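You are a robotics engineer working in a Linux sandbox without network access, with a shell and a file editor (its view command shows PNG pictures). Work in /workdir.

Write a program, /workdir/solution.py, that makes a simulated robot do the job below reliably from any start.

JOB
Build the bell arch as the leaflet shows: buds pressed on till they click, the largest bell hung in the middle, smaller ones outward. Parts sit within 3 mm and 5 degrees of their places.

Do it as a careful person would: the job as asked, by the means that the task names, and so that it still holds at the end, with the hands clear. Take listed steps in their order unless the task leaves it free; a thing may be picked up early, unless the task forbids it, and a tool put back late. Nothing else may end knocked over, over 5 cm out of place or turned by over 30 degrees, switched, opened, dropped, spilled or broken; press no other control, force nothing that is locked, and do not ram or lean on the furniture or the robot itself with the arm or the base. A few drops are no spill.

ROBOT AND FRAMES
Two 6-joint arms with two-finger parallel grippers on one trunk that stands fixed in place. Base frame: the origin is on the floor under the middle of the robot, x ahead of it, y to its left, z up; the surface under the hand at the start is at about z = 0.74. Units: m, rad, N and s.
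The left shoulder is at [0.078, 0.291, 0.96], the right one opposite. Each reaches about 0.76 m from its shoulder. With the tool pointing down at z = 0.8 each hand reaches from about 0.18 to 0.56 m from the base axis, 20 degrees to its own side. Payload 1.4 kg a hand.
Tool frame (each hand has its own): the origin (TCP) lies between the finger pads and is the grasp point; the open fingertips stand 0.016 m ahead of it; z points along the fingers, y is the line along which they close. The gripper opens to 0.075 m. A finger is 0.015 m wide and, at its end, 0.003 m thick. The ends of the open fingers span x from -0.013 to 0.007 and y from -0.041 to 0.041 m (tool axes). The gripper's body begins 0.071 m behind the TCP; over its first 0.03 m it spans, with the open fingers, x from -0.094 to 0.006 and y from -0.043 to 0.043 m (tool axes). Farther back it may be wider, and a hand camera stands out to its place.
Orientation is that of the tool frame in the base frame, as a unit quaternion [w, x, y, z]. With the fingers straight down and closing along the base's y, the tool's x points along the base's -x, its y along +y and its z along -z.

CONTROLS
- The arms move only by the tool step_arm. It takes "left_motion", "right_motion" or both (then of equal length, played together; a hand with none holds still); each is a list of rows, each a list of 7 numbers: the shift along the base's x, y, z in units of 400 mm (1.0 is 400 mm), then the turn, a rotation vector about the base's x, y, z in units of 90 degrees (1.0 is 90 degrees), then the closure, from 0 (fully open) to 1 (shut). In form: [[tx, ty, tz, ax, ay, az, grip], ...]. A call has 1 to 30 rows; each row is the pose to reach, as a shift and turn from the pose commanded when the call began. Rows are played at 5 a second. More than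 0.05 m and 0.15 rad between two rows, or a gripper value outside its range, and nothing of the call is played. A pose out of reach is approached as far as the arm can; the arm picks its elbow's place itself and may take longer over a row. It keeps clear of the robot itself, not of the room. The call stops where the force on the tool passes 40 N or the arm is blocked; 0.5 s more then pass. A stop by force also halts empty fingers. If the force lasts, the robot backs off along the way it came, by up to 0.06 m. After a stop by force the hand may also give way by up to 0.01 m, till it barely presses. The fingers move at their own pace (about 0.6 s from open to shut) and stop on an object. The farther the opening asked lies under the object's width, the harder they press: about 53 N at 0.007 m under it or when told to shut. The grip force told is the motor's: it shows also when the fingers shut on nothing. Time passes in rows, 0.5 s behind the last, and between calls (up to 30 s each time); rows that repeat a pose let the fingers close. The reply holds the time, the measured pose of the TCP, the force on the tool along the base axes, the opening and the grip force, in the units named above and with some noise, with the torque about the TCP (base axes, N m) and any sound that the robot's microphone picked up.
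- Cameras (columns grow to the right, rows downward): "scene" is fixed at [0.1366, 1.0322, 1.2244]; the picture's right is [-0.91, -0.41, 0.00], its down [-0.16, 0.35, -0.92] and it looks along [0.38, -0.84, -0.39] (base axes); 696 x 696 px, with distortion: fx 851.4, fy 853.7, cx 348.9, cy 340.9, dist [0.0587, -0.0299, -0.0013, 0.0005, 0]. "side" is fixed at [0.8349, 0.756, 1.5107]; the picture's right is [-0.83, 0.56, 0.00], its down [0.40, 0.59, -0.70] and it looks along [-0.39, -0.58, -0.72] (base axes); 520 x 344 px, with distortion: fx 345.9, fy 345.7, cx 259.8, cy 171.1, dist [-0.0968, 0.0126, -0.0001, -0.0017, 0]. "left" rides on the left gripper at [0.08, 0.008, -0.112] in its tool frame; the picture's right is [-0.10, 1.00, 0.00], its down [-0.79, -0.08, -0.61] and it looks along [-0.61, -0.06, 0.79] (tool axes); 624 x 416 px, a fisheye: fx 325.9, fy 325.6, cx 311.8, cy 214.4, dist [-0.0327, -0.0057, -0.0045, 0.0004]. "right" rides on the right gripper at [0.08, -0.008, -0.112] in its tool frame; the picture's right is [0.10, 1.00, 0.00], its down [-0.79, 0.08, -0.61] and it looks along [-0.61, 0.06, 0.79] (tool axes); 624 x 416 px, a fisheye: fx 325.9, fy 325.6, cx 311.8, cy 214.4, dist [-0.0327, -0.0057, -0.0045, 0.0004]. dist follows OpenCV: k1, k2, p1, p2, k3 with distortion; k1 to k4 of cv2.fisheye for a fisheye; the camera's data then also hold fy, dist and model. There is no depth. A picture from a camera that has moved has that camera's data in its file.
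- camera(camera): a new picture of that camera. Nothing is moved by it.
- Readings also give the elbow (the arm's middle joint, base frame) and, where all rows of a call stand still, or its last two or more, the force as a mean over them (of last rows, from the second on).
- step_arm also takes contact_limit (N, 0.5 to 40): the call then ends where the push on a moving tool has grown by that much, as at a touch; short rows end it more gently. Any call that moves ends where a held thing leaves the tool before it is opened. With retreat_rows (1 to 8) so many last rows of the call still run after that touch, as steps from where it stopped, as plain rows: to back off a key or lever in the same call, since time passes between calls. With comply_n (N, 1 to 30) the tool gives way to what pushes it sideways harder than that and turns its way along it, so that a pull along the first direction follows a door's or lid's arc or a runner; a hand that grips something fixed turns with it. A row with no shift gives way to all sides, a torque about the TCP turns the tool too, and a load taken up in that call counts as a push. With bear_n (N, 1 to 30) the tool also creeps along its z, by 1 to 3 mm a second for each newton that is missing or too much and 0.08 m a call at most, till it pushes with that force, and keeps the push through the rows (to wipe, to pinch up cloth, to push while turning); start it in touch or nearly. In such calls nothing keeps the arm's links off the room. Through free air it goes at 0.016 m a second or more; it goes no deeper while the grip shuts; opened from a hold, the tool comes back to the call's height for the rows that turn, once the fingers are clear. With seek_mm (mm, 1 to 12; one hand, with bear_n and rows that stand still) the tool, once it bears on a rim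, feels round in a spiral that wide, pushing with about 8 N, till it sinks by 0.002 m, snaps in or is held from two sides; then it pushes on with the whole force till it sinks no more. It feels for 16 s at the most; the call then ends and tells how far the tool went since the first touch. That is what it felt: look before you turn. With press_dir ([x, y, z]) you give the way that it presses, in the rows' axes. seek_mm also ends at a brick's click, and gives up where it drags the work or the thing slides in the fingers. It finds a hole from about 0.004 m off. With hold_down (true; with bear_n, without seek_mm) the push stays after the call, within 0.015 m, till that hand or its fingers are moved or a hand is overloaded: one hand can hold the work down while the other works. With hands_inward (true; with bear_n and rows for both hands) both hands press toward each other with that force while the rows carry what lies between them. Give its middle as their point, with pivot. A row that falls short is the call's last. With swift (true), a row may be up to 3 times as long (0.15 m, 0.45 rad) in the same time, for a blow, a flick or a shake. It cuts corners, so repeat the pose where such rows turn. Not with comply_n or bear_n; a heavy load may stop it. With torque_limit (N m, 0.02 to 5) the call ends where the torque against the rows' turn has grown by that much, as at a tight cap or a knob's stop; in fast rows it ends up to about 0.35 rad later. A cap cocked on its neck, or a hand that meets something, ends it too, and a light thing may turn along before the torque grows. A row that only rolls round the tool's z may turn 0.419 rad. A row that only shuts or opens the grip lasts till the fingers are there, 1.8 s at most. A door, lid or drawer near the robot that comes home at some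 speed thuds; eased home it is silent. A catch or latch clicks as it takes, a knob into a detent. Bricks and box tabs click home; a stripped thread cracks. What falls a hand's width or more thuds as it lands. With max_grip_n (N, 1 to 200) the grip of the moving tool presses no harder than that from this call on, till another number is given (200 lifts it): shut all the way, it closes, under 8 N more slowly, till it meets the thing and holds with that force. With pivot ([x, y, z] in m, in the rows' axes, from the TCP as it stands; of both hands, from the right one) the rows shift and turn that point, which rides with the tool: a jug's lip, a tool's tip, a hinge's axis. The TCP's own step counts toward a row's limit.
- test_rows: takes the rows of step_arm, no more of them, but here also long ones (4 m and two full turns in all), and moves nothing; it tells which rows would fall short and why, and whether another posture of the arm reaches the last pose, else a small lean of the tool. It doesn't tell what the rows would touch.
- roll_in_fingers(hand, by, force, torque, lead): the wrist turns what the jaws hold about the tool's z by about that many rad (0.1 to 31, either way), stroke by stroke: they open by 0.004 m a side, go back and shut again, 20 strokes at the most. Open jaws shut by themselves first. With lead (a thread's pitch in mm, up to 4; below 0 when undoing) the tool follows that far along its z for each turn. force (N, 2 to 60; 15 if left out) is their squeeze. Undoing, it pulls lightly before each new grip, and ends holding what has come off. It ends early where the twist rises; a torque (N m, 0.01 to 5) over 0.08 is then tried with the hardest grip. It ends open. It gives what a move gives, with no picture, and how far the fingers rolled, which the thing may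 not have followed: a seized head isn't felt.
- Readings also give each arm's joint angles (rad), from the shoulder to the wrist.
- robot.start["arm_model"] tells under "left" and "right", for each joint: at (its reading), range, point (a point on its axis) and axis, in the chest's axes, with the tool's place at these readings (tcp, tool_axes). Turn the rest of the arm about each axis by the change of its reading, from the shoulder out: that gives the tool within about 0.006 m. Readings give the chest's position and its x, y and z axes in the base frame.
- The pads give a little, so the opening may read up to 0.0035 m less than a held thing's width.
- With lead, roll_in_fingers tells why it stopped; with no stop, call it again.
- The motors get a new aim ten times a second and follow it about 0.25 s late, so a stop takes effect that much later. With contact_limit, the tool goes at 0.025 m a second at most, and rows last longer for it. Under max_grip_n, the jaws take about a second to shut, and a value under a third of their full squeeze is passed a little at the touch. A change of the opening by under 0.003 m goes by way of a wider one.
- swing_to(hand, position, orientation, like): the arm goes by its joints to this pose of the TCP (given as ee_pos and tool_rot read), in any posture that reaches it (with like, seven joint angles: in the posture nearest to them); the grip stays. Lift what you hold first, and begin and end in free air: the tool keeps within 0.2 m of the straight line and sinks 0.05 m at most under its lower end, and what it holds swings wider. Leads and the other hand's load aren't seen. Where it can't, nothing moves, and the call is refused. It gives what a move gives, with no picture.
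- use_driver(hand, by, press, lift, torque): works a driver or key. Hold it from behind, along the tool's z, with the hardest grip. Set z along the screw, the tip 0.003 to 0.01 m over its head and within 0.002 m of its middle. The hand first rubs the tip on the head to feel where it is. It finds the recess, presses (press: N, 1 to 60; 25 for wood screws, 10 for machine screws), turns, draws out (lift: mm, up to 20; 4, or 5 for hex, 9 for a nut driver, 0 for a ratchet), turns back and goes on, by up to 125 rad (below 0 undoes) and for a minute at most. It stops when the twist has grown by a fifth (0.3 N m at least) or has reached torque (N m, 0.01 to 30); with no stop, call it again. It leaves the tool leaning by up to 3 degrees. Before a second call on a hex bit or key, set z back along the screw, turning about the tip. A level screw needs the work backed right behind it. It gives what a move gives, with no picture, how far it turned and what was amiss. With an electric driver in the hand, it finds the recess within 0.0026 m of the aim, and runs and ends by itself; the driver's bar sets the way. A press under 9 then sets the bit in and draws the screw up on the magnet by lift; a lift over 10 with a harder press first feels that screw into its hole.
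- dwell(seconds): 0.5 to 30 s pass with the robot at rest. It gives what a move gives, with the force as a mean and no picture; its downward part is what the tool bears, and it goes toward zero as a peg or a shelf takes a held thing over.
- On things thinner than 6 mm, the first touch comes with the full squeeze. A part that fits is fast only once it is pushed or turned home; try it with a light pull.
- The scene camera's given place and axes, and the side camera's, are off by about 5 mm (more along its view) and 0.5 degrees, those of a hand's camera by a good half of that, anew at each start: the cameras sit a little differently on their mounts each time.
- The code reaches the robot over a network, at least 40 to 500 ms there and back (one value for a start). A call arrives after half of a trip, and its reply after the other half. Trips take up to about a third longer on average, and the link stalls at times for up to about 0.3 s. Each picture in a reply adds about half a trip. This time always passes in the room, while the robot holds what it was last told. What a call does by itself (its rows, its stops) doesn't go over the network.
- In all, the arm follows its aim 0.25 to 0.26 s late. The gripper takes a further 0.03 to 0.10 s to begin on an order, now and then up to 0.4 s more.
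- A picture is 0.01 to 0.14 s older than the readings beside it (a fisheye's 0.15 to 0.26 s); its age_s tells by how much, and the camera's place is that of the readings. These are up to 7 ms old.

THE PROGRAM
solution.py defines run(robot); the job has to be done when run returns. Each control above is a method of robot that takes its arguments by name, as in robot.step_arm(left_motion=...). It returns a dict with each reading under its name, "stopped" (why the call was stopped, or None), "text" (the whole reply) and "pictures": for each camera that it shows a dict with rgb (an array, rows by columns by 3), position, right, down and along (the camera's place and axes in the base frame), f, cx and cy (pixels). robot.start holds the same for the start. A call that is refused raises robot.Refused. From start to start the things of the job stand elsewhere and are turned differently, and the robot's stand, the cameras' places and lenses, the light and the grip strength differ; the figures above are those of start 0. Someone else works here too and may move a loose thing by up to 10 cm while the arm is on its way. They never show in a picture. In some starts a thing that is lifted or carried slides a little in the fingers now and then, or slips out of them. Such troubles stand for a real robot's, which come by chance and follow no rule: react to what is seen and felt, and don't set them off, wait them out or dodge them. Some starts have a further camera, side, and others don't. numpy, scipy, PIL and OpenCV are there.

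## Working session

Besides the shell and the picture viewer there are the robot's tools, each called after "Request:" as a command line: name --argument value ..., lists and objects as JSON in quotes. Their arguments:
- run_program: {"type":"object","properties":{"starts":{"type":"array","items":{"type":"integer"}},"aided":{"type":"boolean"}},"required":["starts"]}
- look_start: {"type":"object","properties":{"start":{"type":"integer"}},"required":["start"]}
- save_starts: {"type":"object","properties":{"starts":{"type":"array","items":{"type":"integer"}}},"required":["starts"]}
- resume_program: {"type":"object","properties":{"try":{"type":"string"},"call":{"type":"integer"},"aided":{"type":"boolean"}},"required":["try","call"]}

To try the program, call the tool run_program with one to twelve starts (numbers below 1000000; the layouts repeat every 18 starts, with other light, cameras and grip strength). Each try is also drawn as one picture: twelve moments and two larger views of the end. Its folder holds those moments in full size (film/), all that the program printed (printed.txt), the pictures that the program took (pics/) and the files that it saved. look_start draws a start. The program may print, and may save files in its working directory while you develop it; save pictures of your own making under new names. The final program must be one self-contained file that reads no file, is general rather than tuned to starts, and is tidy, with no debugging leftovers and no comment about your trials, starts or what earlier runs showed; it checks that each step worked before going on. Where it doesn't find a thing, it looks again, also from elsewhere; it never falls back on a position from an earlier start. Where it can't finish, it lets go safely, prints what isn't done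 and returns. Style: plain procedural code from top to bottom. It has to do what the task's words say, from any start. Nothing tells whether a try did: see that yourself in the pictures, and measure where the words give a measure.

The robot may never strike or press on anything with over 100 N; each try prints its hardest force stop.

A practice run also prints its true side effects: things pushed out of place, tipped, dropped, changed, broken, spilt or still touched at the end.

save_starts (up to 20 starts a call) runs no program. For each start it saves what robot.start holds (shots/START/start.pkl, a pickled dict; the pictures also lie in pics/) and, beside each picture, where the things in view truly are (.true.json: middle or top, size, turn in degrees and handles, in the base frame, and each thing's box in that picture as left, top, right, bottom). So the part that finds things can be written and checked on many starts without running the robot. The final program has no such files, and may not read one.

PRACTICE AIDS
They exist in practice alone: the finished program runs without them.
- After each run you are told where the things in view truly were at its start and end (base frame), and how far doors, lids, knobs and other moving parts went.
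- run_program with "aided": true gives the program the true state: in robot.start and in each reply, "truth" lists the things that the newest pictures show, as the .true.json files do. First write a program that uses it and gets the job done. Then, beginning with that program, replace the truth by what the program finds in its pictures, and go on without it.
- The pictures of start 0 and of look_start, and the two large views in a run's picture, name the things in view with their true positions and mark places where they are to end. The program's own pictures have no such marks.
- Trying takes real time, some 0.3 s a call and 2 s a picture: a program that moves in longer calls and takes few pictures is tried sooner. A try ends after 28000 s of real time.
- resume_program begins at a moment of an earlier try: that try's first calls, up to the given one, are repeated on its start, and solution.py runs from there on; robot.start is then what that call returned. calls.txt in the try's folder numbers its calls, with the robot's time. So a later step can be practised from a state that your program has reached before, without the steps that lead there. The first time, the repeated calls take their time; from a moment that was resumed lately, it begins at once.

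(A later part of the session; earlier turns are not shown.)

```bash
cd /workdir && cat src/70_plan.py; for f in lib proxy surv exp_survey t20 t22 t24 t25; do echo "### $f"; cat dev/$f.py; done
```

```text
# ---------------------------------------------------------------- choosing grips and places

def blocks_of(kind):
    """Boxes and cylinders (middle, half sizes; in mm) that enclose a thing."""
    if kind in BELLS:
        radius, height = BELLS[kind]
        body = height - BELL_HEAD
        return [((0, 0, 0.1 * body), (radius, 0.1 * body)), ((0, 0, 0.35 * body), (0.83 * radius, 0.15 * body)),
                ((0, 0, 0.7 * body), (0.7 * radius, 0.2 * body)), ((0, 0, height - 13), (2, 11.3, 13))]
    return {"post": [((0, 0, 10), (7, 10)), ((0, 0, 82), (14.5, 63)), ((0, 0, 162), (5, 17))],
            "bud": [((0, 0, 14), (11, 14)), ((0, 0, 34), (6, 7))],
            "plinth": [((0, 0, 6.5), (50, 195, 6.5)), ((0, 0, 24), (44, 188, 11))],
            "lintel": [((0, 0, 11), (11, 185, 11)), ((6, 0, 33), (4, 134, 11)), ((6, 0, 52), (4, 30, 11))]
            + [((-30, k * HOOK_PITCH, 12.5), (20, 2, 5)) for k in range(-3, 4)],
            "leaflet": [((20, 0, 149), (20, LEAFLET[0] / 2, 149))]}[kind]


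def solids_of(thing):
    """A thing's blocks, grown by a margin that is wider round what topples easily."""
    T = thing.T @ frame(turn(1, np.arctan2(LEAFLET[1], LEAFLET[2]))) if thing.kind == "leaflet" else thing.T
    shaky = thing.kind == "post" and not thing.placed and T[2, 2] > 0.5
    margin = 0.008 if shaky else 0.004 if thing.kind == "leaflet" else 0.0 if thing.placed else 0.002
    return [solid(T, np.array(middle) * MM, np.array(half) * MM, margin) for middle, half in blocks_of(thing.kind)]


def ground_solids(job):
    blocks = [((0, 0, -9), (FELT_HALF[0] + 5, FELT_HALF[1] + 5, 9))]
    for x, y, length, width, height in (RIB, (*CUP[:3], *CUP[2:4])):
        blocks += [((x, side * y, height / 2), (length / 2, width / 2, height / 2)) for side in (-1, 1)]
    return ([solid(job.board, np.array(middle) * MM, np.array(half) * MM) for middle, half in blocks]
            + [solid(frame(), (0.6, 0, TABLE_TOP - 0.05), (0.6, 1.5, 0.05))])


def obstacles(job, arm, *ignored):
    return fixed_solids(arm.hand) + [part for thing in others(job, *ignored) for part in solids_of(thing)]


def new_grip(name, point, width, tilt, headings, cost, depth=9.0, force=200.0):
    """A way to hold a thing: tool poses in its frame, all alike by the thing's symmetry."""
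    R = tool_axes(np.array(headings) * DEG, tilt * DEG)
    return SimpleNamespace(name=name, tilt=tilt, width=width * MM, gap=(width + 18) * MM, cost=cost, force=force, point=np.array(point) * MM,
                           poses=frame(R, (point - R @ (-1.0, 0, depth)) * MM))


def grips_of(kind):
    round_about = np.arange(0, 360, 15)
    if kind == "post":
        return [new_grip("pin", (0, 0, 160), 9.8, tilt, round_about, abs(tilt - 15) / 80)
                for tilt in (-90, -75, -60, -45, -20, 0, 10, 20, 30, 40, 50, 65, 72, 80, 90)]
    if kind == "bud":
        return [new_grip("base", (0, 0, 13.5 if abs(tilt) < 55 else 9), 22, tilt, round_about, abs(tilt - 30) / 100, 9.5)
                for tilt in (-90, -75, -60, -45, 0, 10, 20, 30, 40, 50, 66, 73, 80, 90)]
    if kind == "lintel":
        return ([new_grip("crest", (6.25, 0, 45), 7.5, tilt, [heading], 0.1 + abs(tilt) / 200, 5) for heading in (90, -90) for tilt in (-15, 0, 15, 30)]
                + [new_grip("hooks", (-35, side * HOOK_PITCH / 2, 12), HOOK_PITCH + 4, tilt, [heading], abs(tilt - best) / 100)
                   for side in (-1, 1) for heading, best, tilts in ((0, 35, (20, 28, 35, 42, 50, 65, 90)), (180, 10, (0, 8, 16, 24))) for tilt in tilts])
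    radius, height = BELLS[kind]
    ring, body = height - RING_RADIUS - RING_WIRE, height - BELL_HEAD
    return ([new_grip("ring", (0, 0, ring), 2 * (RING_RADIUS + RING_WIRE), tilt, (0, 180), abs(tilt - 35) / 150, 7, 20.0) for tilt in (0, 10, 20, 30, 40)]
            + [new_grip("skirt", (0, 0, 0.6 * body), 1.6 * radius, tilt, (heading, heading + 180), 0.4 + abs(wrap(heading, 180)) / 150, 11.5, 20.0)
               for tilt in (-100, -80, -62, 20, 45, 65, 80, 92, 105) for heading in range(0, 180, 15)])


def rate(job, arm, ways, openings, solids):
    """A mark for each row of tool poses: higher with more room for the joints and the hand, -inf where it will not do."""
    q = solve_joints(arm.base, ways)
    joints = joint_room(arm, q).min(1)
    marks = np.full(len(ways), -np.inf)
    valid = np.flatnonzero(joints > 0.035)
    for stage in range(ways.shape[1]):
        centres, radii = arm_balls(arm, q[valid, stage], openings[valid])
        room, above = gaps(centres, radii, solids), gaps(centres, radii, ground_solids(job))
        mark = np.minimum(room / 0.012, 1) + 0.5 * np.minimum(joints[valid] / 0.25, 1) - 0.1 * np.abs(q[valid, stage, 4:]).sum(1)
        marks[valid] = np.where((room > 0.001) & (above > 0.001), mark if stage == 0 else np.minimum(mark, marks[valid]), -np.inf)
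        valid = valid[np.isfinite(marks[valid])]
    for hand, T in job.refused:
        if hand == arm.hand:
            marks -= 0.6 * (np.abs(ways[:, 0] - T)[:, :3].max(1) @ (1, 1, 1, 10) < 0.7)
    return marks


def backed(T, by=0.045):
    return T @ frame(p=(0, 0, -by))


def new_spot(T, approach, pitches=(0,), pivot=(0.0, 0.0, 0.0), **more):
    """Where a thing lies or is to go, the shifts that it comes by, and how far it may be pitched about pivot when let go."""
    return SimpleNamespace(**dict(dict(T=T, approach=np.array(approach), pitches=pitches, pivot=pivot, goal=False, cost=0.0), **more))


def pitched(job, kind, spot, tools, pitch):
    """Tool poses turned about their own y through the spot's pivot; a thing set down like that keeps its height."""
    pivot = apply(spot.T, spot.pivot)
    R = rotation(tools[:, :3, 1] * pitch * DEG)
    lift = 0.0 if spot.goal or not pitch else BELLS[kind][0] * MM * abs(np.sin(pitch * DEG))
    return frame(R @ tools[:, :3, :3], pivot + lift * UP + (R @ (tools[:, :3, 3] - pivot)[..., None])[..., 0])


def choices(job, arm, thing, spot, numbers):
    """For those of the numbered grips that will do at this spot: (mark, tool pose, pitch)."""
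    grips = job.grips[thing.kind]
    numbers = [k for k in numbers if not (spot.goal and grips[k].name == "crest")]
    if not numbers:
        return {}
    owner = np.concatenate([[k] * len(grips[k].poses) for k in numbers])
    plain = spot.T @ np.concatenate([grips[k].poses for k in numbers])
    solids = obstacles(job, arm, thing)
    if thing.kind == "lintel":
        solids += solids_of(SimpleNamespace(kind="lintel", T=spot.T, placed=True))[:3 * (grips[numbers[0]].name == "hooks")]
    best = {}
    for pitch in spot.pitches:
        tools = pitched(job, thing.kind, spot, plain, pitch)
        ways = np.stack([tools, backed(tools)] + [shifted(tools, by) for by in spot.approach], 1)
        marks = rate(job, arm, ways, np.array([grips[k].gap for k in owner]), solids)
        for k, mark, tool in zip(owner, marks - abs(pitch) / 60 - spot.cost, tools):
            if mark - grips[k].cost > best.get(k, (-np.inf,))[0]:
                best[k] = (mark - grips[k].cost, tool, pitch)
    return best


def all_choices(job, thing, spot, wanted=None):
    """The same for both hands, under the key (hand, grip's number)."""
    grips, found = job.grips[thing.kind], {}
    for hand in HANDS:
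        for name in sorted({grip.name for grip in grips}):
            numbers = [k for k, grip in enumerate(grips) if grip.name == name and (wanted is None or (hand, k) in wanted)]
            found.update({(hand, k): choice for k, choice in choices(job, job.arms[hand], thing, spot, numbers).items()})
    return found


def where_it_lies(thing):
    return new_spot(thing.T, [0.035 * UP])


def goals_of(job, kind):
    """The free places of this kind of part in the arch."""
    plinth = things_of(job, "plinth")[0].T
    foot = 35 - POST_PROFILE[2][1]
    shoulder = foot + POST_PROFILE[-4][1]
    if kind in BELLS:
        lintel, ring = things_of(job, "lintel")[0].T, (BELLS[kind][1] - RING_RADIUS - RING_WIRE) * MM * UP
        number = list(BELLS).index(kind)
        spots = [new_spot(lintel @ frame(p=np.array([HOOK[2][0], k * HOOK_PITCH, 5.5]) * MM - ring),
                          np.array([(-9.5, 0, 8), (-24, 0, 12)]) * MM @ lintel[:3, :3].T, (0, -12, 12, -24, 24, -34, 34), ring, slot=k)
                 for k in sorted({-number, number})]
    elif kind == "lintel":
        spots = [new_spot(plinth @ frame(p=np.array([SOCKET_X, 0, shoulder]) * MM), [0.042 * UP], slot=0)]
    else:
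        height, rise = (foot, 0.026) if kind == "post" else (shoulder + BAR[1], 0.02)
        spots = [new_spot(plinth @ frame(p=np.array([SOCKET_X, side * SPAN, height]) * MM), [rise * UP], slot=side) for side in (-1, 1)]
    taken = [thing.slot for thing in things_of(job, kind) if thing.placed]
    return [SimpleNamespace(**dict(vars(spot), goal=True)) for spot in spots if spot.slot not in taken]


def resting_spots(job, thing, near):
    """Free places on the felt or the plinth to put a thing down for a new grip, those close to near first."""
    kind, skin = thing.kind, job.shapes[thing.kind]["skin"]
    plinth = things_of(job, "plinth")[0].T
    places = [apply(job.board, (x, y, 0)) for x in np.arange(-0.12, 0.13, 0.04) for y in np.arange(-0.39, 0.4, 0.06)]
    places += [apply(plinth, (-0.018, y, 0.035)) for y in (-0.1, -0.05, 0, 0.05, 0.1)]
    if kind == "lintel":
        turns = [turn(2, yaw_of(plinth) + yaw * DEG) for yaw in (0, 180, 20, -20)]
    else:
        standing = {"post": [], "bud": [0]}.get(kind, range(0, 180, 30))
        lying = turn(1, (105 if kind in BELLS else 90) * DEG)
        turns = [turn(2, yaw * DEG) for yaw in standing] + [turn(2, yaw * DEG) @ lying for yaw in range(0, 360, 40)]
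    around = [part for other in others(job, thing) for part in solids_of(other)] + ground_solids(job)[1:-1] + fixed_solids("left")
    for place in sorted(places, key=lambda place: np.linalg.norm((place - near)[:2])):
        for R in turns:
            offset = R @ (MIDDLE[kind] * MM * UP) * [1, 1, 0] + (skin @ R[2]).min() * UP
            T = frame(R, place - offset)
            points = apply(T, skin)
            low = points[points[:, 2] < place[2] + 0.002]
            level = np.all(np.abs(ground_height(job, low) - place[2]) < 0.005) and np.all(on_board(job, low, -0.012))
            raised = points + np.maximum(place[2] + 0.008 - points[:, 2:], 0) * UP
            if level and gaps(raised[None], 0.0, around)[0] > 0.0055:
                tipped = (0, -15, -25, -33) if kind in BELLS and R[2, 2] > 0.9 else (0,)
                yield new_spot(shifted(T, 0.001 * UP), [0.025 * UP], tipped, cost=0.0 if R[2, 2] > 0.9 else 0.2)


def new_move(thing, key, take, spot, leave, mark):
    return SimpleNamespace(thing=thing, hand=key[0], number=key[1], take=take[1], spot=spot, leave=leave[1], pitch=leave[2], mark=mark)


def best_move(moves):
    return max(moves, key=lambda move: move.mark, default=None)


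def plan_move(job, kind):
    """The next pick and place on the way of a part of this kind into the arch, or None."""
    loose = [thing for thing in things_of(job, kind) if not thing.placed]
    goals = goals_of(job, kind)
    takes = [all_choices(job, thing, where_it_lies(thing)) for thing in loose]
    leaves = [[all_choices(job, thing, spot) for spot in goals] for thing in loose]
    moves = [new_move(thing, key, take[key], spot, leave[key], min(take[key][0], leave[key][0]) + 0.3 * (take[key][0] + leave[key][0])
                      - np.linalg.norm((thing.T - spot.T)[:3, 3]))
             for thing, take, row in zip(loose, takes, leaves) for spot, leave in zip(goals, row) for key in take if key in leave]
    if moves:
        return best_move(moves)
    for thing, take, row in zip(loose, takes, leaves):
        onward = {key: max(leave[key][0] for leave in row if key in leave) for leave in row for key in leave}
        for _ in range(2 if take and onward else 0):
            move, onward = plan_detour(job, thing, take, onward, goals[0].T[:3, 3])
            if move:
                return move
    return None


def plan_detour(job, thing, take, onward, near):
    """A move to a resting place where one of the onward grips can be taken; else the grips that would lead to such a place."""
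    moves, useful = [], []
    for spot in resting_spots(job, thing, (near + thing.T[:3, 3]) / 2):
        retake = all_choices(job, thing, new_spot(spot.T, [0.035 * UP]), onward)
        if retake:
            mark = max(min(choice[0], onward[key]) for key, choice in retake.items())
            useful.append((mark, spot))
            moves += [new_move(thing, key, take[key], spot, leave, min(mark, leave[0], take[key][0]) + 0.3 * (mark + leave[0] + take[key][0]))
                      for key, leave in all_choices(job, thing, spot, take).items()]
        if moves and best_move(moves).mark > 2.0 - 0.03 * len(useful):
            break
    before = {}
    for mark, spot in [] if moves else sorted(useful, key=lambda pair: -pair[0])[:12]:
        for key, leave in all_choices(job, thing, spot).items():
            before[key] = max(before.get(key, -np.inf), min(mark, leave[0]))
    return best_move(moves), before
### lib
import glob,os,sys,time,pickle
os.environ.setdefault('OMP_NUM_THREADS','1')
sys.path.insert(0,'/workdir/dev')
for _f in sorted(glob.glob('/workdir/src/*.py')): exec(compile(open(_f).read(),_f,'exec'))
from util import sheet
from proxy import read
np.set_printoptions(precision=2,suppress=True,linewidth=170)
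COL=[(0,255,0),(0,255,255),(255,255,0),(255,0,255),(255,128,0),(120,120,255),(255,0,0)]
def draw(view,items,K=2,crop=None,flip=True):
    im=cv2.resize((255*(view['rgb'].clip(0,255)/255.)**0.75).astype(np.uint8),None,fx=K,fy=K,interpolation=cv2.INTER_CUBIC); allp=[]
    for shape,T,screens in items:
        P,N,st,px=visible_outline(view,shape,T,screens); allp.append(px)
        for u,s in zip(px,st): cv2.circle(im,tuple(int(v) for v in (u+0.5)*K),0 if K<3 else 1,COL[s],-1)
    if crop:
        p=allp[0]; c=((p.min(0)+p.max(0))/2*K).astype(int) if len(p) else np.array([300,200])*K
        im=np.pad(im,((crop,crop),(crop,crop),(0,0)))[c[1]+crop//2:c[1]+crop//2+crop,c[0]+crop//2:c[0]+crop//2+crop]
    return im[::-1,::-1] if flip and view['lens']['model']=='fisheye' else im
def kind_of(name): return [k for k in ('large','medium','small','tiny','bud','post','lintel','plinth','board','leaflet') if k in name][0]
### proxy
import pickle,time,traceback
class Proxy:
    def __init__(s,robot):
        s._r=robot; s.start=robot.start; s.Refused=robot.Refused; s.n=0; s.f=open('log.pk','wb'); s.note('start',{},robot.start); s.t0=time.time(); s.clock=0; s.npic=0
    def note(s,name,kw,r): pickle.dump((name,kw,r),s.f); s.f.flush()
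    def __getattr__(s,name):
        def call(**kw):
            s.n+=1
            r=getattr(s._r,name)(**kw); s.note(name,kw,{k:v for k,v in r.items() if k!='text'}); s.clock=r.get('clock',s.clock); s.npic+=name=='camera'
            return r
        return call
def read(run):
    out=[]
    with open(f'/workdir/runs/{run}/log.pk','rb') as f:
        while True:
            try: out.append(pickle.load(f))
            except EOFError: return out
### surv
from lib import *
RUNS={int(d.split('start')[1]):os.path.basename(d) for d in glob.glob('/workdir/runs/00[56]_*')}
def survey_data(n):
    L=read(RUNS[n]); out=[]; truth={}
    for i,e in enumerate(L):
        if e[0]=='view': h=e[1]['hand']; out.append((h,e[2],L[i+1][2]['pictures'][h]))
        if isinstance(e[2],dict):
            for t in e[2].get('truth',[]): truth[(t['name'],tuple(t['centre']))]=t
    return L[0][2],out,list(truth.values())
if __name__=='__main__':
    s,out,truth=survey_data(int(sys.argv[1]))
    sheet([p['rgb'][::-1,::-1] if h in HANDS else cv2.resize(p['rgb'],(416*p['rgb'].shape[1]//p['rgb'].shape[0],416))[:,:624] for h,a,p in out],'a',4,0.8)
def load_job(n,SH):
    s,out,truth=survey_data(n); job=SimpleNamespace(shapes=SH,arms={h:new_arm(s,h) for h in HANDS}); views=[]
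    for h,arms,p in out:
        if h not in HANDS: continue
        for k in HANDS: job.arms[k].read,job.arms[k].side=arms[k].read,arms[k].side
        views.append(hand_view(job,job.arms[h],p))
    return job,views,truth
### exp_survey


import sys,copy; sys.path.insert(0,'/workdir/dev')
from proxy import Proxy
SURVEY={"left":[(.27,.20,1.0,-15,0),(.45,.27,.99,-65,8),(.42,.36,.99,0,32),(.40,.45,.99,75,10),(.36,.54,.99,-30,10),(.22,.57,.99,25,0),(.27,.44,1.0,10,0)],
        "right":[(.27,-.07,.99,15,0),(.39,-.08,.99,75,12),(.42,-.16,.99,10,30),(.44,-.22,.99,-60,12),(.43,-.40,.99,55,8),(.26,-.4,1.0,-5,0),(.28,-.24,1.0,-10,0)]}
def run(robot):
    robot=Proxy(robot); job=SimpleNamespace(robot=robot); arms={h:new_arm(robot.start,h) for h in HANDS}
    truth=robot.start['truth']
    for h in HANDS:
        arm=arms[h]
        for k,(x,y,z,yaw,tilt) in enumerate(SURVEY[h]):
            q=solve_joints(h,frame(tool_axes(yaw*DEG,tilt*DEG),(x,y,z)))
            r=play(job,arm,timed(h,[posture(arm),q])+[q]*2)
            if not r['whole']: print('short',h,k,r['stopped'],[k for k in r if ' hand ' in k])
            robot.note('view',{'hand':h,'aim':q},copy.deepcopy(arms)); truth+=robot.camera(camera=h)['truth']
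    for c in ('scene','side'): robot.note('view',{'hand':c},copy.deepcopy(arms)); truth+=robot.camera(camera=c)['truth']
    b=[t for t in truth if 'board' in t['name']][0]['centre']; rng=np.random.default_rng(1)
    if round(b[0]*1000)%3==0:
        h='left'; arm=arms[h]; T0=frame(tool_axes(0,0.6),(.4,.3,1.0)); out=[]
        play(job,arm,timed(h,[posture(arm),solve_joints(h,T0)]))
        for k in range(10):
            T=shifted(T0,rng.normal(size=3)*.002); n=robot.n; ok=settle(job,arm,T); out.append(f"{robot.n-n}:{np.linalg.norm(pose(arm)[:3,3]-T[:3,3])*1000:.1f}")
        print(*out)
### t20
from surv import *
SH=make_shapes()
def tcentre(t):
    s=SH[t.kind]; lo,hi=s['spots'].min(0),s['spots'].max(0)
    if t.kind in BELLS: hi[2]=BELLS[t.kind][1]*MM
    return apply(t.T,(lo+hi)/2*[1,1,1]) if t.kind!='leaflet' else apply(t.T,[.0965,0,.1325])
def compare(job,truth):
    out=[]; used=set()
    for t in job.things:
        c=[(np.linalg.norm(tcentre(t)-u['centre']),i) for i,u in enumerate(truth) if t.kind in u['name']]; d,i=min(c+[(9,0)]); used.add(i); u=truth[i]
        tilt=np.arccos(np.clip(t.T[2,2],-1,1))/DEG; dy=wrap(yaw_of(t.T)/DEG-90-u['yaw'],180 if t.kind in BELLS else 360) if t.kind not in('post','bud') and tilt<20 else 0
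        bad=d>.006 or abs(tilt-u.get('tilt',0))>7 or abs(dy)>8
        out.append(f"{t.kind[:3]}{t.match*100:.0f}"+(f"[!d{d*1000:.0f} t{tilt:.0f}/{u.get('tilt',0)} y{dy:.0f}]" if bad else ''))
    return ' '.join(out)+' MISSING '+str(missing(job))*bool(missing(job))
if __name__=='__main__':
  for n in [int(a) for a in sys.argv[1:]] or sorted(RUNS):
    job,views,truth=load_job(n,SH); job.things=[]
    for h in HANDS: calibrate_mount(job,job.arms[h],[v for v in views if v['hand']==h])
    calibrate_arms(job,views); t0=time.time(); find_leaflet(job,views); t1=time.time(); find_things(job,views)
    print(n,f'{t1-t0:.0f}+{time.time()-t1:.0f}s',compare(job,truth),flush=True)
    pickle.dump((job.arms,job.board,job.things),open(f'../tmp/world{n}.pkl','wb'))
    if len(sys.argv)==2: sheet([draw(v,[(SH[t.kind],inverse(v['T'])@t.T,screens(job,v,t)) for t in job.things],1)[100:] for v in views],'a',3,1)
def world(n):
    job,views,truth=load_job(n,SH); job.arms,job.board,job.things=pickle.load(open(f'../tmp/world{n}.pkl','rb'))
    for v in views:
        arm=job.arms[v['hand']]; v['T']=tool_pose(arm.base,link_angles(arm,v['read'],v['side']))@arm.mount
        v['fingers']=[(s,T) for (s,_),T in zip(v['fingers'],finger_places(arm.mount,.075))]
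    return job,views,truth
### t22
from t20 import *
ims=[]
def crops(n,p,K=3,C=230,cnt=7):
    job,views,truth=world(n); p=np.array(p); row=[]
    for v in best_views(views,p,cnt):
        im=draw(v,[(SH[t.kind],inverse(v['T'])@t.T,screens(job,v,t)) for t in job.things],K,flip=False); c=(pixels_of(v,p)*K).astype(int)
        row.append(np.pad(im,((C,C),(C,C),(0,0)))[c[1]+C//2:c[1]+C//2+C,c[0]+C//2:c[0]+C//2+C][::-1,::-1])
    return row+[np.zeros((C,C,3),np.uint8)]*(cnt-len(row))
if __name__=='__main__':
  for n,k in ((11,'post'),(1,'bud'),(3,'medium'),(4,'large')):
    job,views,truth=world(n)
    d=[(min(np.linalg.norm(tcentre(t)-u['centre'])+(.01 if n==3 and abs(wrap(yaw_of(t.T)/DEG-90-u['yaw'],180))>20 else 0) for t in things_of(job,k)),u['centre']) for u in truth if k in u['name']]
    p=max(d)[1]; print(n,p); ims+=crops(n,p,1 if k=='post' else 3)
  job,views,truth=world(16); print([t for t in truth if 'leaflet' in t['name']],job.things[0].T)
  ims+=crops(16,job.things[0].T[:3,3],1)
  sheet(ims,'a',7,1)
### t24
from t20 import *
GR={k:grips_of(k) for k in list(KIT)[1:]}
def simulate(n,job=None):
    if job is None:
        job=SimpleNamespace(shapes=SH); job.arms,job.board,job.things=pickle.load(open(f'../tmp/world{n}.pkl','rb'))
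    job.grips=GR; job.refused=[]; out=[]; t0=time.time()
    for kind in ('post','lintel','bud','large','medium','small','tiny'):
        for it in range(8):
            if all(t.placed for t in things_of(job,kind)): break
            m=plan_move(job,kind)
            if m is None:
                t=[t for t in things_of(job,kind) if not t.placed][0]; g=goals_of(job,kind)[0]
                out.append(f'{kind}:FAIL(take{len(all_choices(job,t,where_it_lies(t)))},leave{len(all_choices(job,t,g))})'); t.T,t.placed,t.slot=g.T,True,g.slot; continue
            g=GR[kind][m.number]; out.append(f"{kind[:2]}{'' if m.spot.goal else '~'}{m.hand[0].upper()}{g.name[0]}{g.tilt}"+(f'p{m.pitch}' if m.pitch else '')+(f'({m.mark:.1f})' if m.mark<.9 else ''))
            m.thing.T=m.spot.T
            if m.spot.goal: m.thing.placed,m.thing.slot=True,m.spot.slot
    print(n,f'{time.time()-t0:.0f}s',*out,flush=True)
if __name__=='__main__':
    for n in [int(a) for a in sys.argv[1:]] or sorted(RUNS): simulate(n)
### t25
from t24 import *
for n in sorted(RUNS):
    job=SimpleNamespace(shapes=SH,grips=GR,refused=[]); job.arms,job.board,job.things=pickle.load(open(f'../tmp/world{n}.pkl','rb'))
    for t in job.things:
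        if t.kind in('leaflet','plinth','lintel') or t.T[2,2]>.95: continue
        a=t.T[:3,2]; out=[]
        for h in HANDS:
            arm=job.arms[h]; tl=np.concatenate([[g.tilt]*len(g.poses) for g in GR[t.kind]]); op=np.concatenate([[g.gap]*len(g.poses) for g in GR[t.kind]])
            P=t.T@np.concatenate([g.poses for g in GR[t.kind]]); q=solve_joints(arm.base,P); ok=joint_room(arm,q)>.035
            if not ok.any(): continue
            c,r=arm_balls(arm,q[ok],op[ok]); room,above=gaps(c,r,obstacles(job,arm,t)),gaps(c,r,ground_solids(job))
            k=np.argmax(np.minimum(room,above))
            out.append(f"{h[0]} ik{ok.sum()} gr{(above>.001).sum()} both{((above>.001)&(room>.001)).sum()} best t{tl[ok][k]} room{room[k]*1000:.0f} ab{above[k]*1000:.1f}")
        low=apply(t.T,SH[t.kind]['spots'])[:,2].min()
        print(n,t.kind,np.round(middle_of(t),3).tolist(),'head',round(np.arctan2(a[1],a[0])/DEG),'tilt',round(np.arccos(a[2])/DEG),'low',round(low,3),'|',*out)
```

View /workdir/start0/pics/000_side.png

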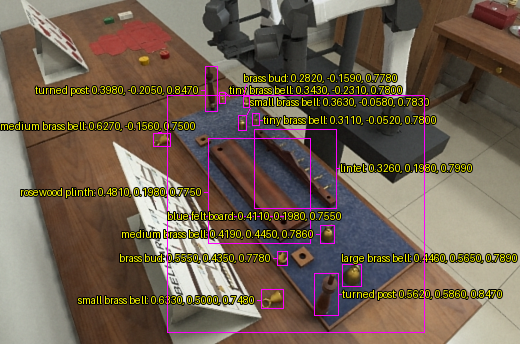

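View /workdir/start0/pics/000_scene.png

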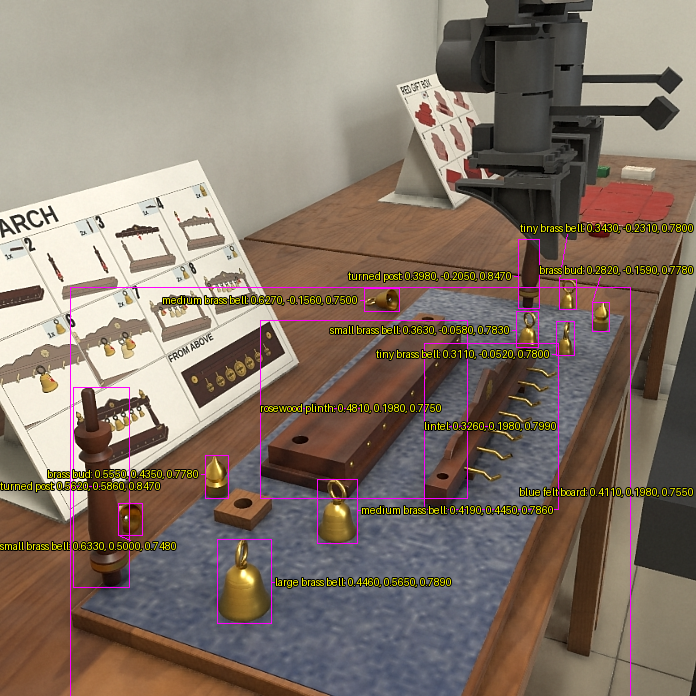

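```bash
cd /workdir/dev && python t25.py; cat util.py; head -c 2500 ../tmp/layouts.txt
```

```text
0 medium [0.618, -0.153, 0.75] head -10 tilt 106 low 0.736 | r ik4 gr0 both0 best t105 room59 ab-18.0
0 small [0.622, 0.503, 0.75] head -7 tilt 104 low 0.739 | l ik4 gr0 both0 best t105 room-25 ab-14.7
1 large [0.569, 0.355, 0.753] head -21 tilt 106 low 0.737 | l ik9 gr0 both0 best t105 room-4 ab-9.4
1 small [0.583, -0.062, 0.75] head -6 tilt 105 low 0.739 | l ik3 gr0 both0 best t-100 room-42 ab-19.5 r ik7 gr0 both0 best t105 room-29 ab-11.3
2 bud [0.562, -0.091, 0.75] head -12 tilt 99 low 0.739 | l ik1 gr0 both0 best t-90 room-43 ab-45.3 r ik5 gr0 both0 best t90 room-20 ab-13.3
2 large [0.455, 0.692, 0.753] head 82 tilt 105 low 0.737 | l ik10 gr0 both0 best t105 room52 ab-8.7
3 tiny [0.28, -0.415, 0.748] head -143 tilt 102 low 0.739 | l ik1 gr0 both0 best t-100 room-14 ab-19.7 r ik57 gr4 both2 best t92 room12 ab1.6
3 large [0.37, 0.508, 0.767] head 90 tilt 35 low 0.74 | l ik66 gr44 both41 best t0 room84 ab32.6
3 post [0.529, 0.243, 0.753] head -64 tilt 91 low 0.738 | l ik17 gr1 both1 best t90 room10 ab1.1 r ik36 gr0 both0 best t90 room12 ab-5.5
6 bud [0.382, 0.554, 0.751] head 80 tilt 94 low 0.74 | l ik21 gr2 both0 best t73 room30 ab-0.8
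6 large [0.494, 0.574, 0.754] head 78 tilt 106 low 0.738 | l ik15 gr0 both0 best t105 room46 ab-0.6
7 medium [0.513, -0.264, 0.75] head -90 tilt 104 low 0.736 | r ik44 gr8 both8 best t105 room80 ab1.5
8 post [0.537, 0.2, 0.754] head -56 tilt 90 low 0.739 | l ik9 gr0 both0 best t90 room37 ab-1.6 r ik31 gr0 both0 best t90 room33 ab-4.5
11 post [0.64, -0.188, 0.753] head 4 tilt 91 low 0.738 |
12 medium [0.684, -0.018, 0.75] head 11 tilt 106 low 0.737 | l ik3 gr0 both0 best t-100 room-34 ab-20.5
13 large [0.627, 0.314, 0.759] head 3 tilt 89 low 0.737 |
13 post [0.659, 0.218, 0.8] head -1 tilt 47 low 0.74 | l ik2 gr2 both0 best t90 room-6 ab108.7
16 bud [0.502, 0.433, 0.75] head -6 tilt 89 low 0.739 | l ik12 gr2 both0 best t90 room-31 ab-2.3
16 post [0.374, 0.774, 0.754] head 81 tilt 90 low 0.74 | l ik1 gr0 both0 best t-90 room20 ab-31.1
17 medium [0.52, -0.177, 0.751] head -10 tilt 107 low 0.738 | l ik3 gr0 both0 best t-100 room14 ab-19.1 r ik11 gr1 both1 best t105 room79 ab4.6
17 large [0.38, 0.683, 0.753] head 101 tilt 105 low 0.737 | l ik19 gr1 both1 best t105 room12 ab6.6
import pickle,cv2,numpy as np
def load(run): return pickle.load(open(f'/workdir/runs/{run}/log.pkl','rb'))
def pics(run): return [e for e in load(run) if e[0]=='pic']
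def sheet(ims,name,cols=3,scale=1.0,labels=None):
    ims=[cv2.resize(np.ascontiguousarray(i),None,fx=scale,fy=scale,interpolation=cv2.INTER_CUBIC if scale>1 else cv2.INTER_AREA) for i in ims]
    h=max(i.shape[0] for i in ims); w=max(i.shape[1] for i in ims)
    out=np.zeros((h*((len(ims)+cols-1)//cols),w*cols,3),np.uint8)
    for k,i in enumerate(ims):
        if i.ndim==2: i=np.dstack([i]*3)
        i=np.ascontiguousarray(i)
        if labels is not None: cv2.putText(i,str(labels[k]),(3,14),0,0.5,(255,255,0),1)
        out[k//cols*h:k//cols*h+i.shape[0],k%cols*w:k%cols*w+i.shape[1]]=i
    cv2.imwrite(f'/workdir/tmp/{name}.png',out[...,::-1])
[(696, 696, 3), (696, 696, 3), (696, 696, 3), (696, 696, 3), (696, 696, 3), (696, 696, 3), (696, 696, 3), (696, 696, 3), (696, 696, 3), (696, 696, 3), (696, 696, 3), (696, 696, 3), (696, 696, 3), (696, 696, 3), (696, 696, 3), (696, 696, 3), (696, 696, 3), (696, 696, 3)]
--- 0 [0.1366, 1.0322, 1.2244] ['000_scene.png', '000_left.png', '000_right.png', '000_side.png']
   blue felt board    [0.411, 0.198, 0.755] [0.86, 0.32, 0.031] -90.0 0
   brass bud          [0.282, -0.159, 0.778] [0.022, 0.022, 0.041] -107.0 0
   brass bud          [0.555, 0.435, 0.778] [0.022, 0.022, 0.041] 67.0 0
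   large brass bell   [0.446, 0.565, 0.789] [0.043, 0.043, 0.061] -78.0 0
   lintel             [0.326, 0.198, 0.799] [0.37, 0.061, 0.064] -90.0 0
   medium brass bell  [0.419, 0.445, 0.786] [0.036, 0.036, 0.055] -21.0 0
   medium brass bell  [0.627, -0.156, 0.75] [0.036, 0.036, 0.055] 82.0 106
   rosewood plinth    [0.481, 0.198, 0.775] [0.39, 0.1, 0.035] -90.0 0
   small brass bell   [0.363, -0.058, 0.783] [0.03, 0.03, 0.05] 144.0 0
   small brass bell   [0.633, 0.5, 0.748] [0.03, 0.03, 0.05] -94.0 104
   tiny brass bell    [0.311, -0.052, 0.78] [0.024, 0.024, 0.045] -90.0 0
   tiny brass bell    [0.343, -0.231, 0.78] [0.024, 0.024, 0.045] 163.0 0
   turned post        [0.398, -0.205, 0.847] [0.03, 0.029, 0.179] -97.0 0
   turned post        [0.562, 0.586, 0.847] [0.03, 0.029, 0.179] -155.0 0
--- 1 [0.1723, -0.7521, 1.2075] ['000_scene.png', '000_left.png', '000_right.png', '000_side.png']
   blue felt board    [0.376, 0.076, 0.755] [0.86, 0.32, 0.031] -87.0 0
   brass bud          [0.234, 0.307, 0.778]  89.0 0
   brass bud          [0.282, -0.324, 0.778]  61.0 0
   large brass bell   [0.577, 0.35, 0.752]  75.0 107
   lintel             [0.292, 0.039, 0.79] [0.37, 0.061, 0.064] 93.0 0
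   medium brass bell  [0.264, 0.414, 0.786]  -101.0 0
   medium brass bell  [0.417, -0.296, 0.786]  168.0 0
   rosewood plinth    [0.446, 0.08, 0.775] [0.39, 0.1, 0.035] -87.0 0
   small brass bell   [0.346, 0.446, 0.783]  -150.0 0
   small brass bell   [0.592, -0.063, 0.748]  -98.0 106
   tiny brass bell    [0.301, -0.189, 0.78]  151.0 0
   tiny brass bell    [0.362, -0.299, 0.78]  160.0 0
   turned post        [0.428, 0.489, 0.847] [0.03, 0.029, 0.179] -4.0 0
   turned post        [0.525, -0.202, 0.847] [0.03, 0.029, 0.179] 152.0 0
--- 2 [-0.186, 1.045, 1.1662] ['000_scene.png', '000_left.png', '000_right.png', '000_side.png']
   blue felt board    [0.374, 0.21, 0.755] [0.86, 0.32, 0.031] -90.
```

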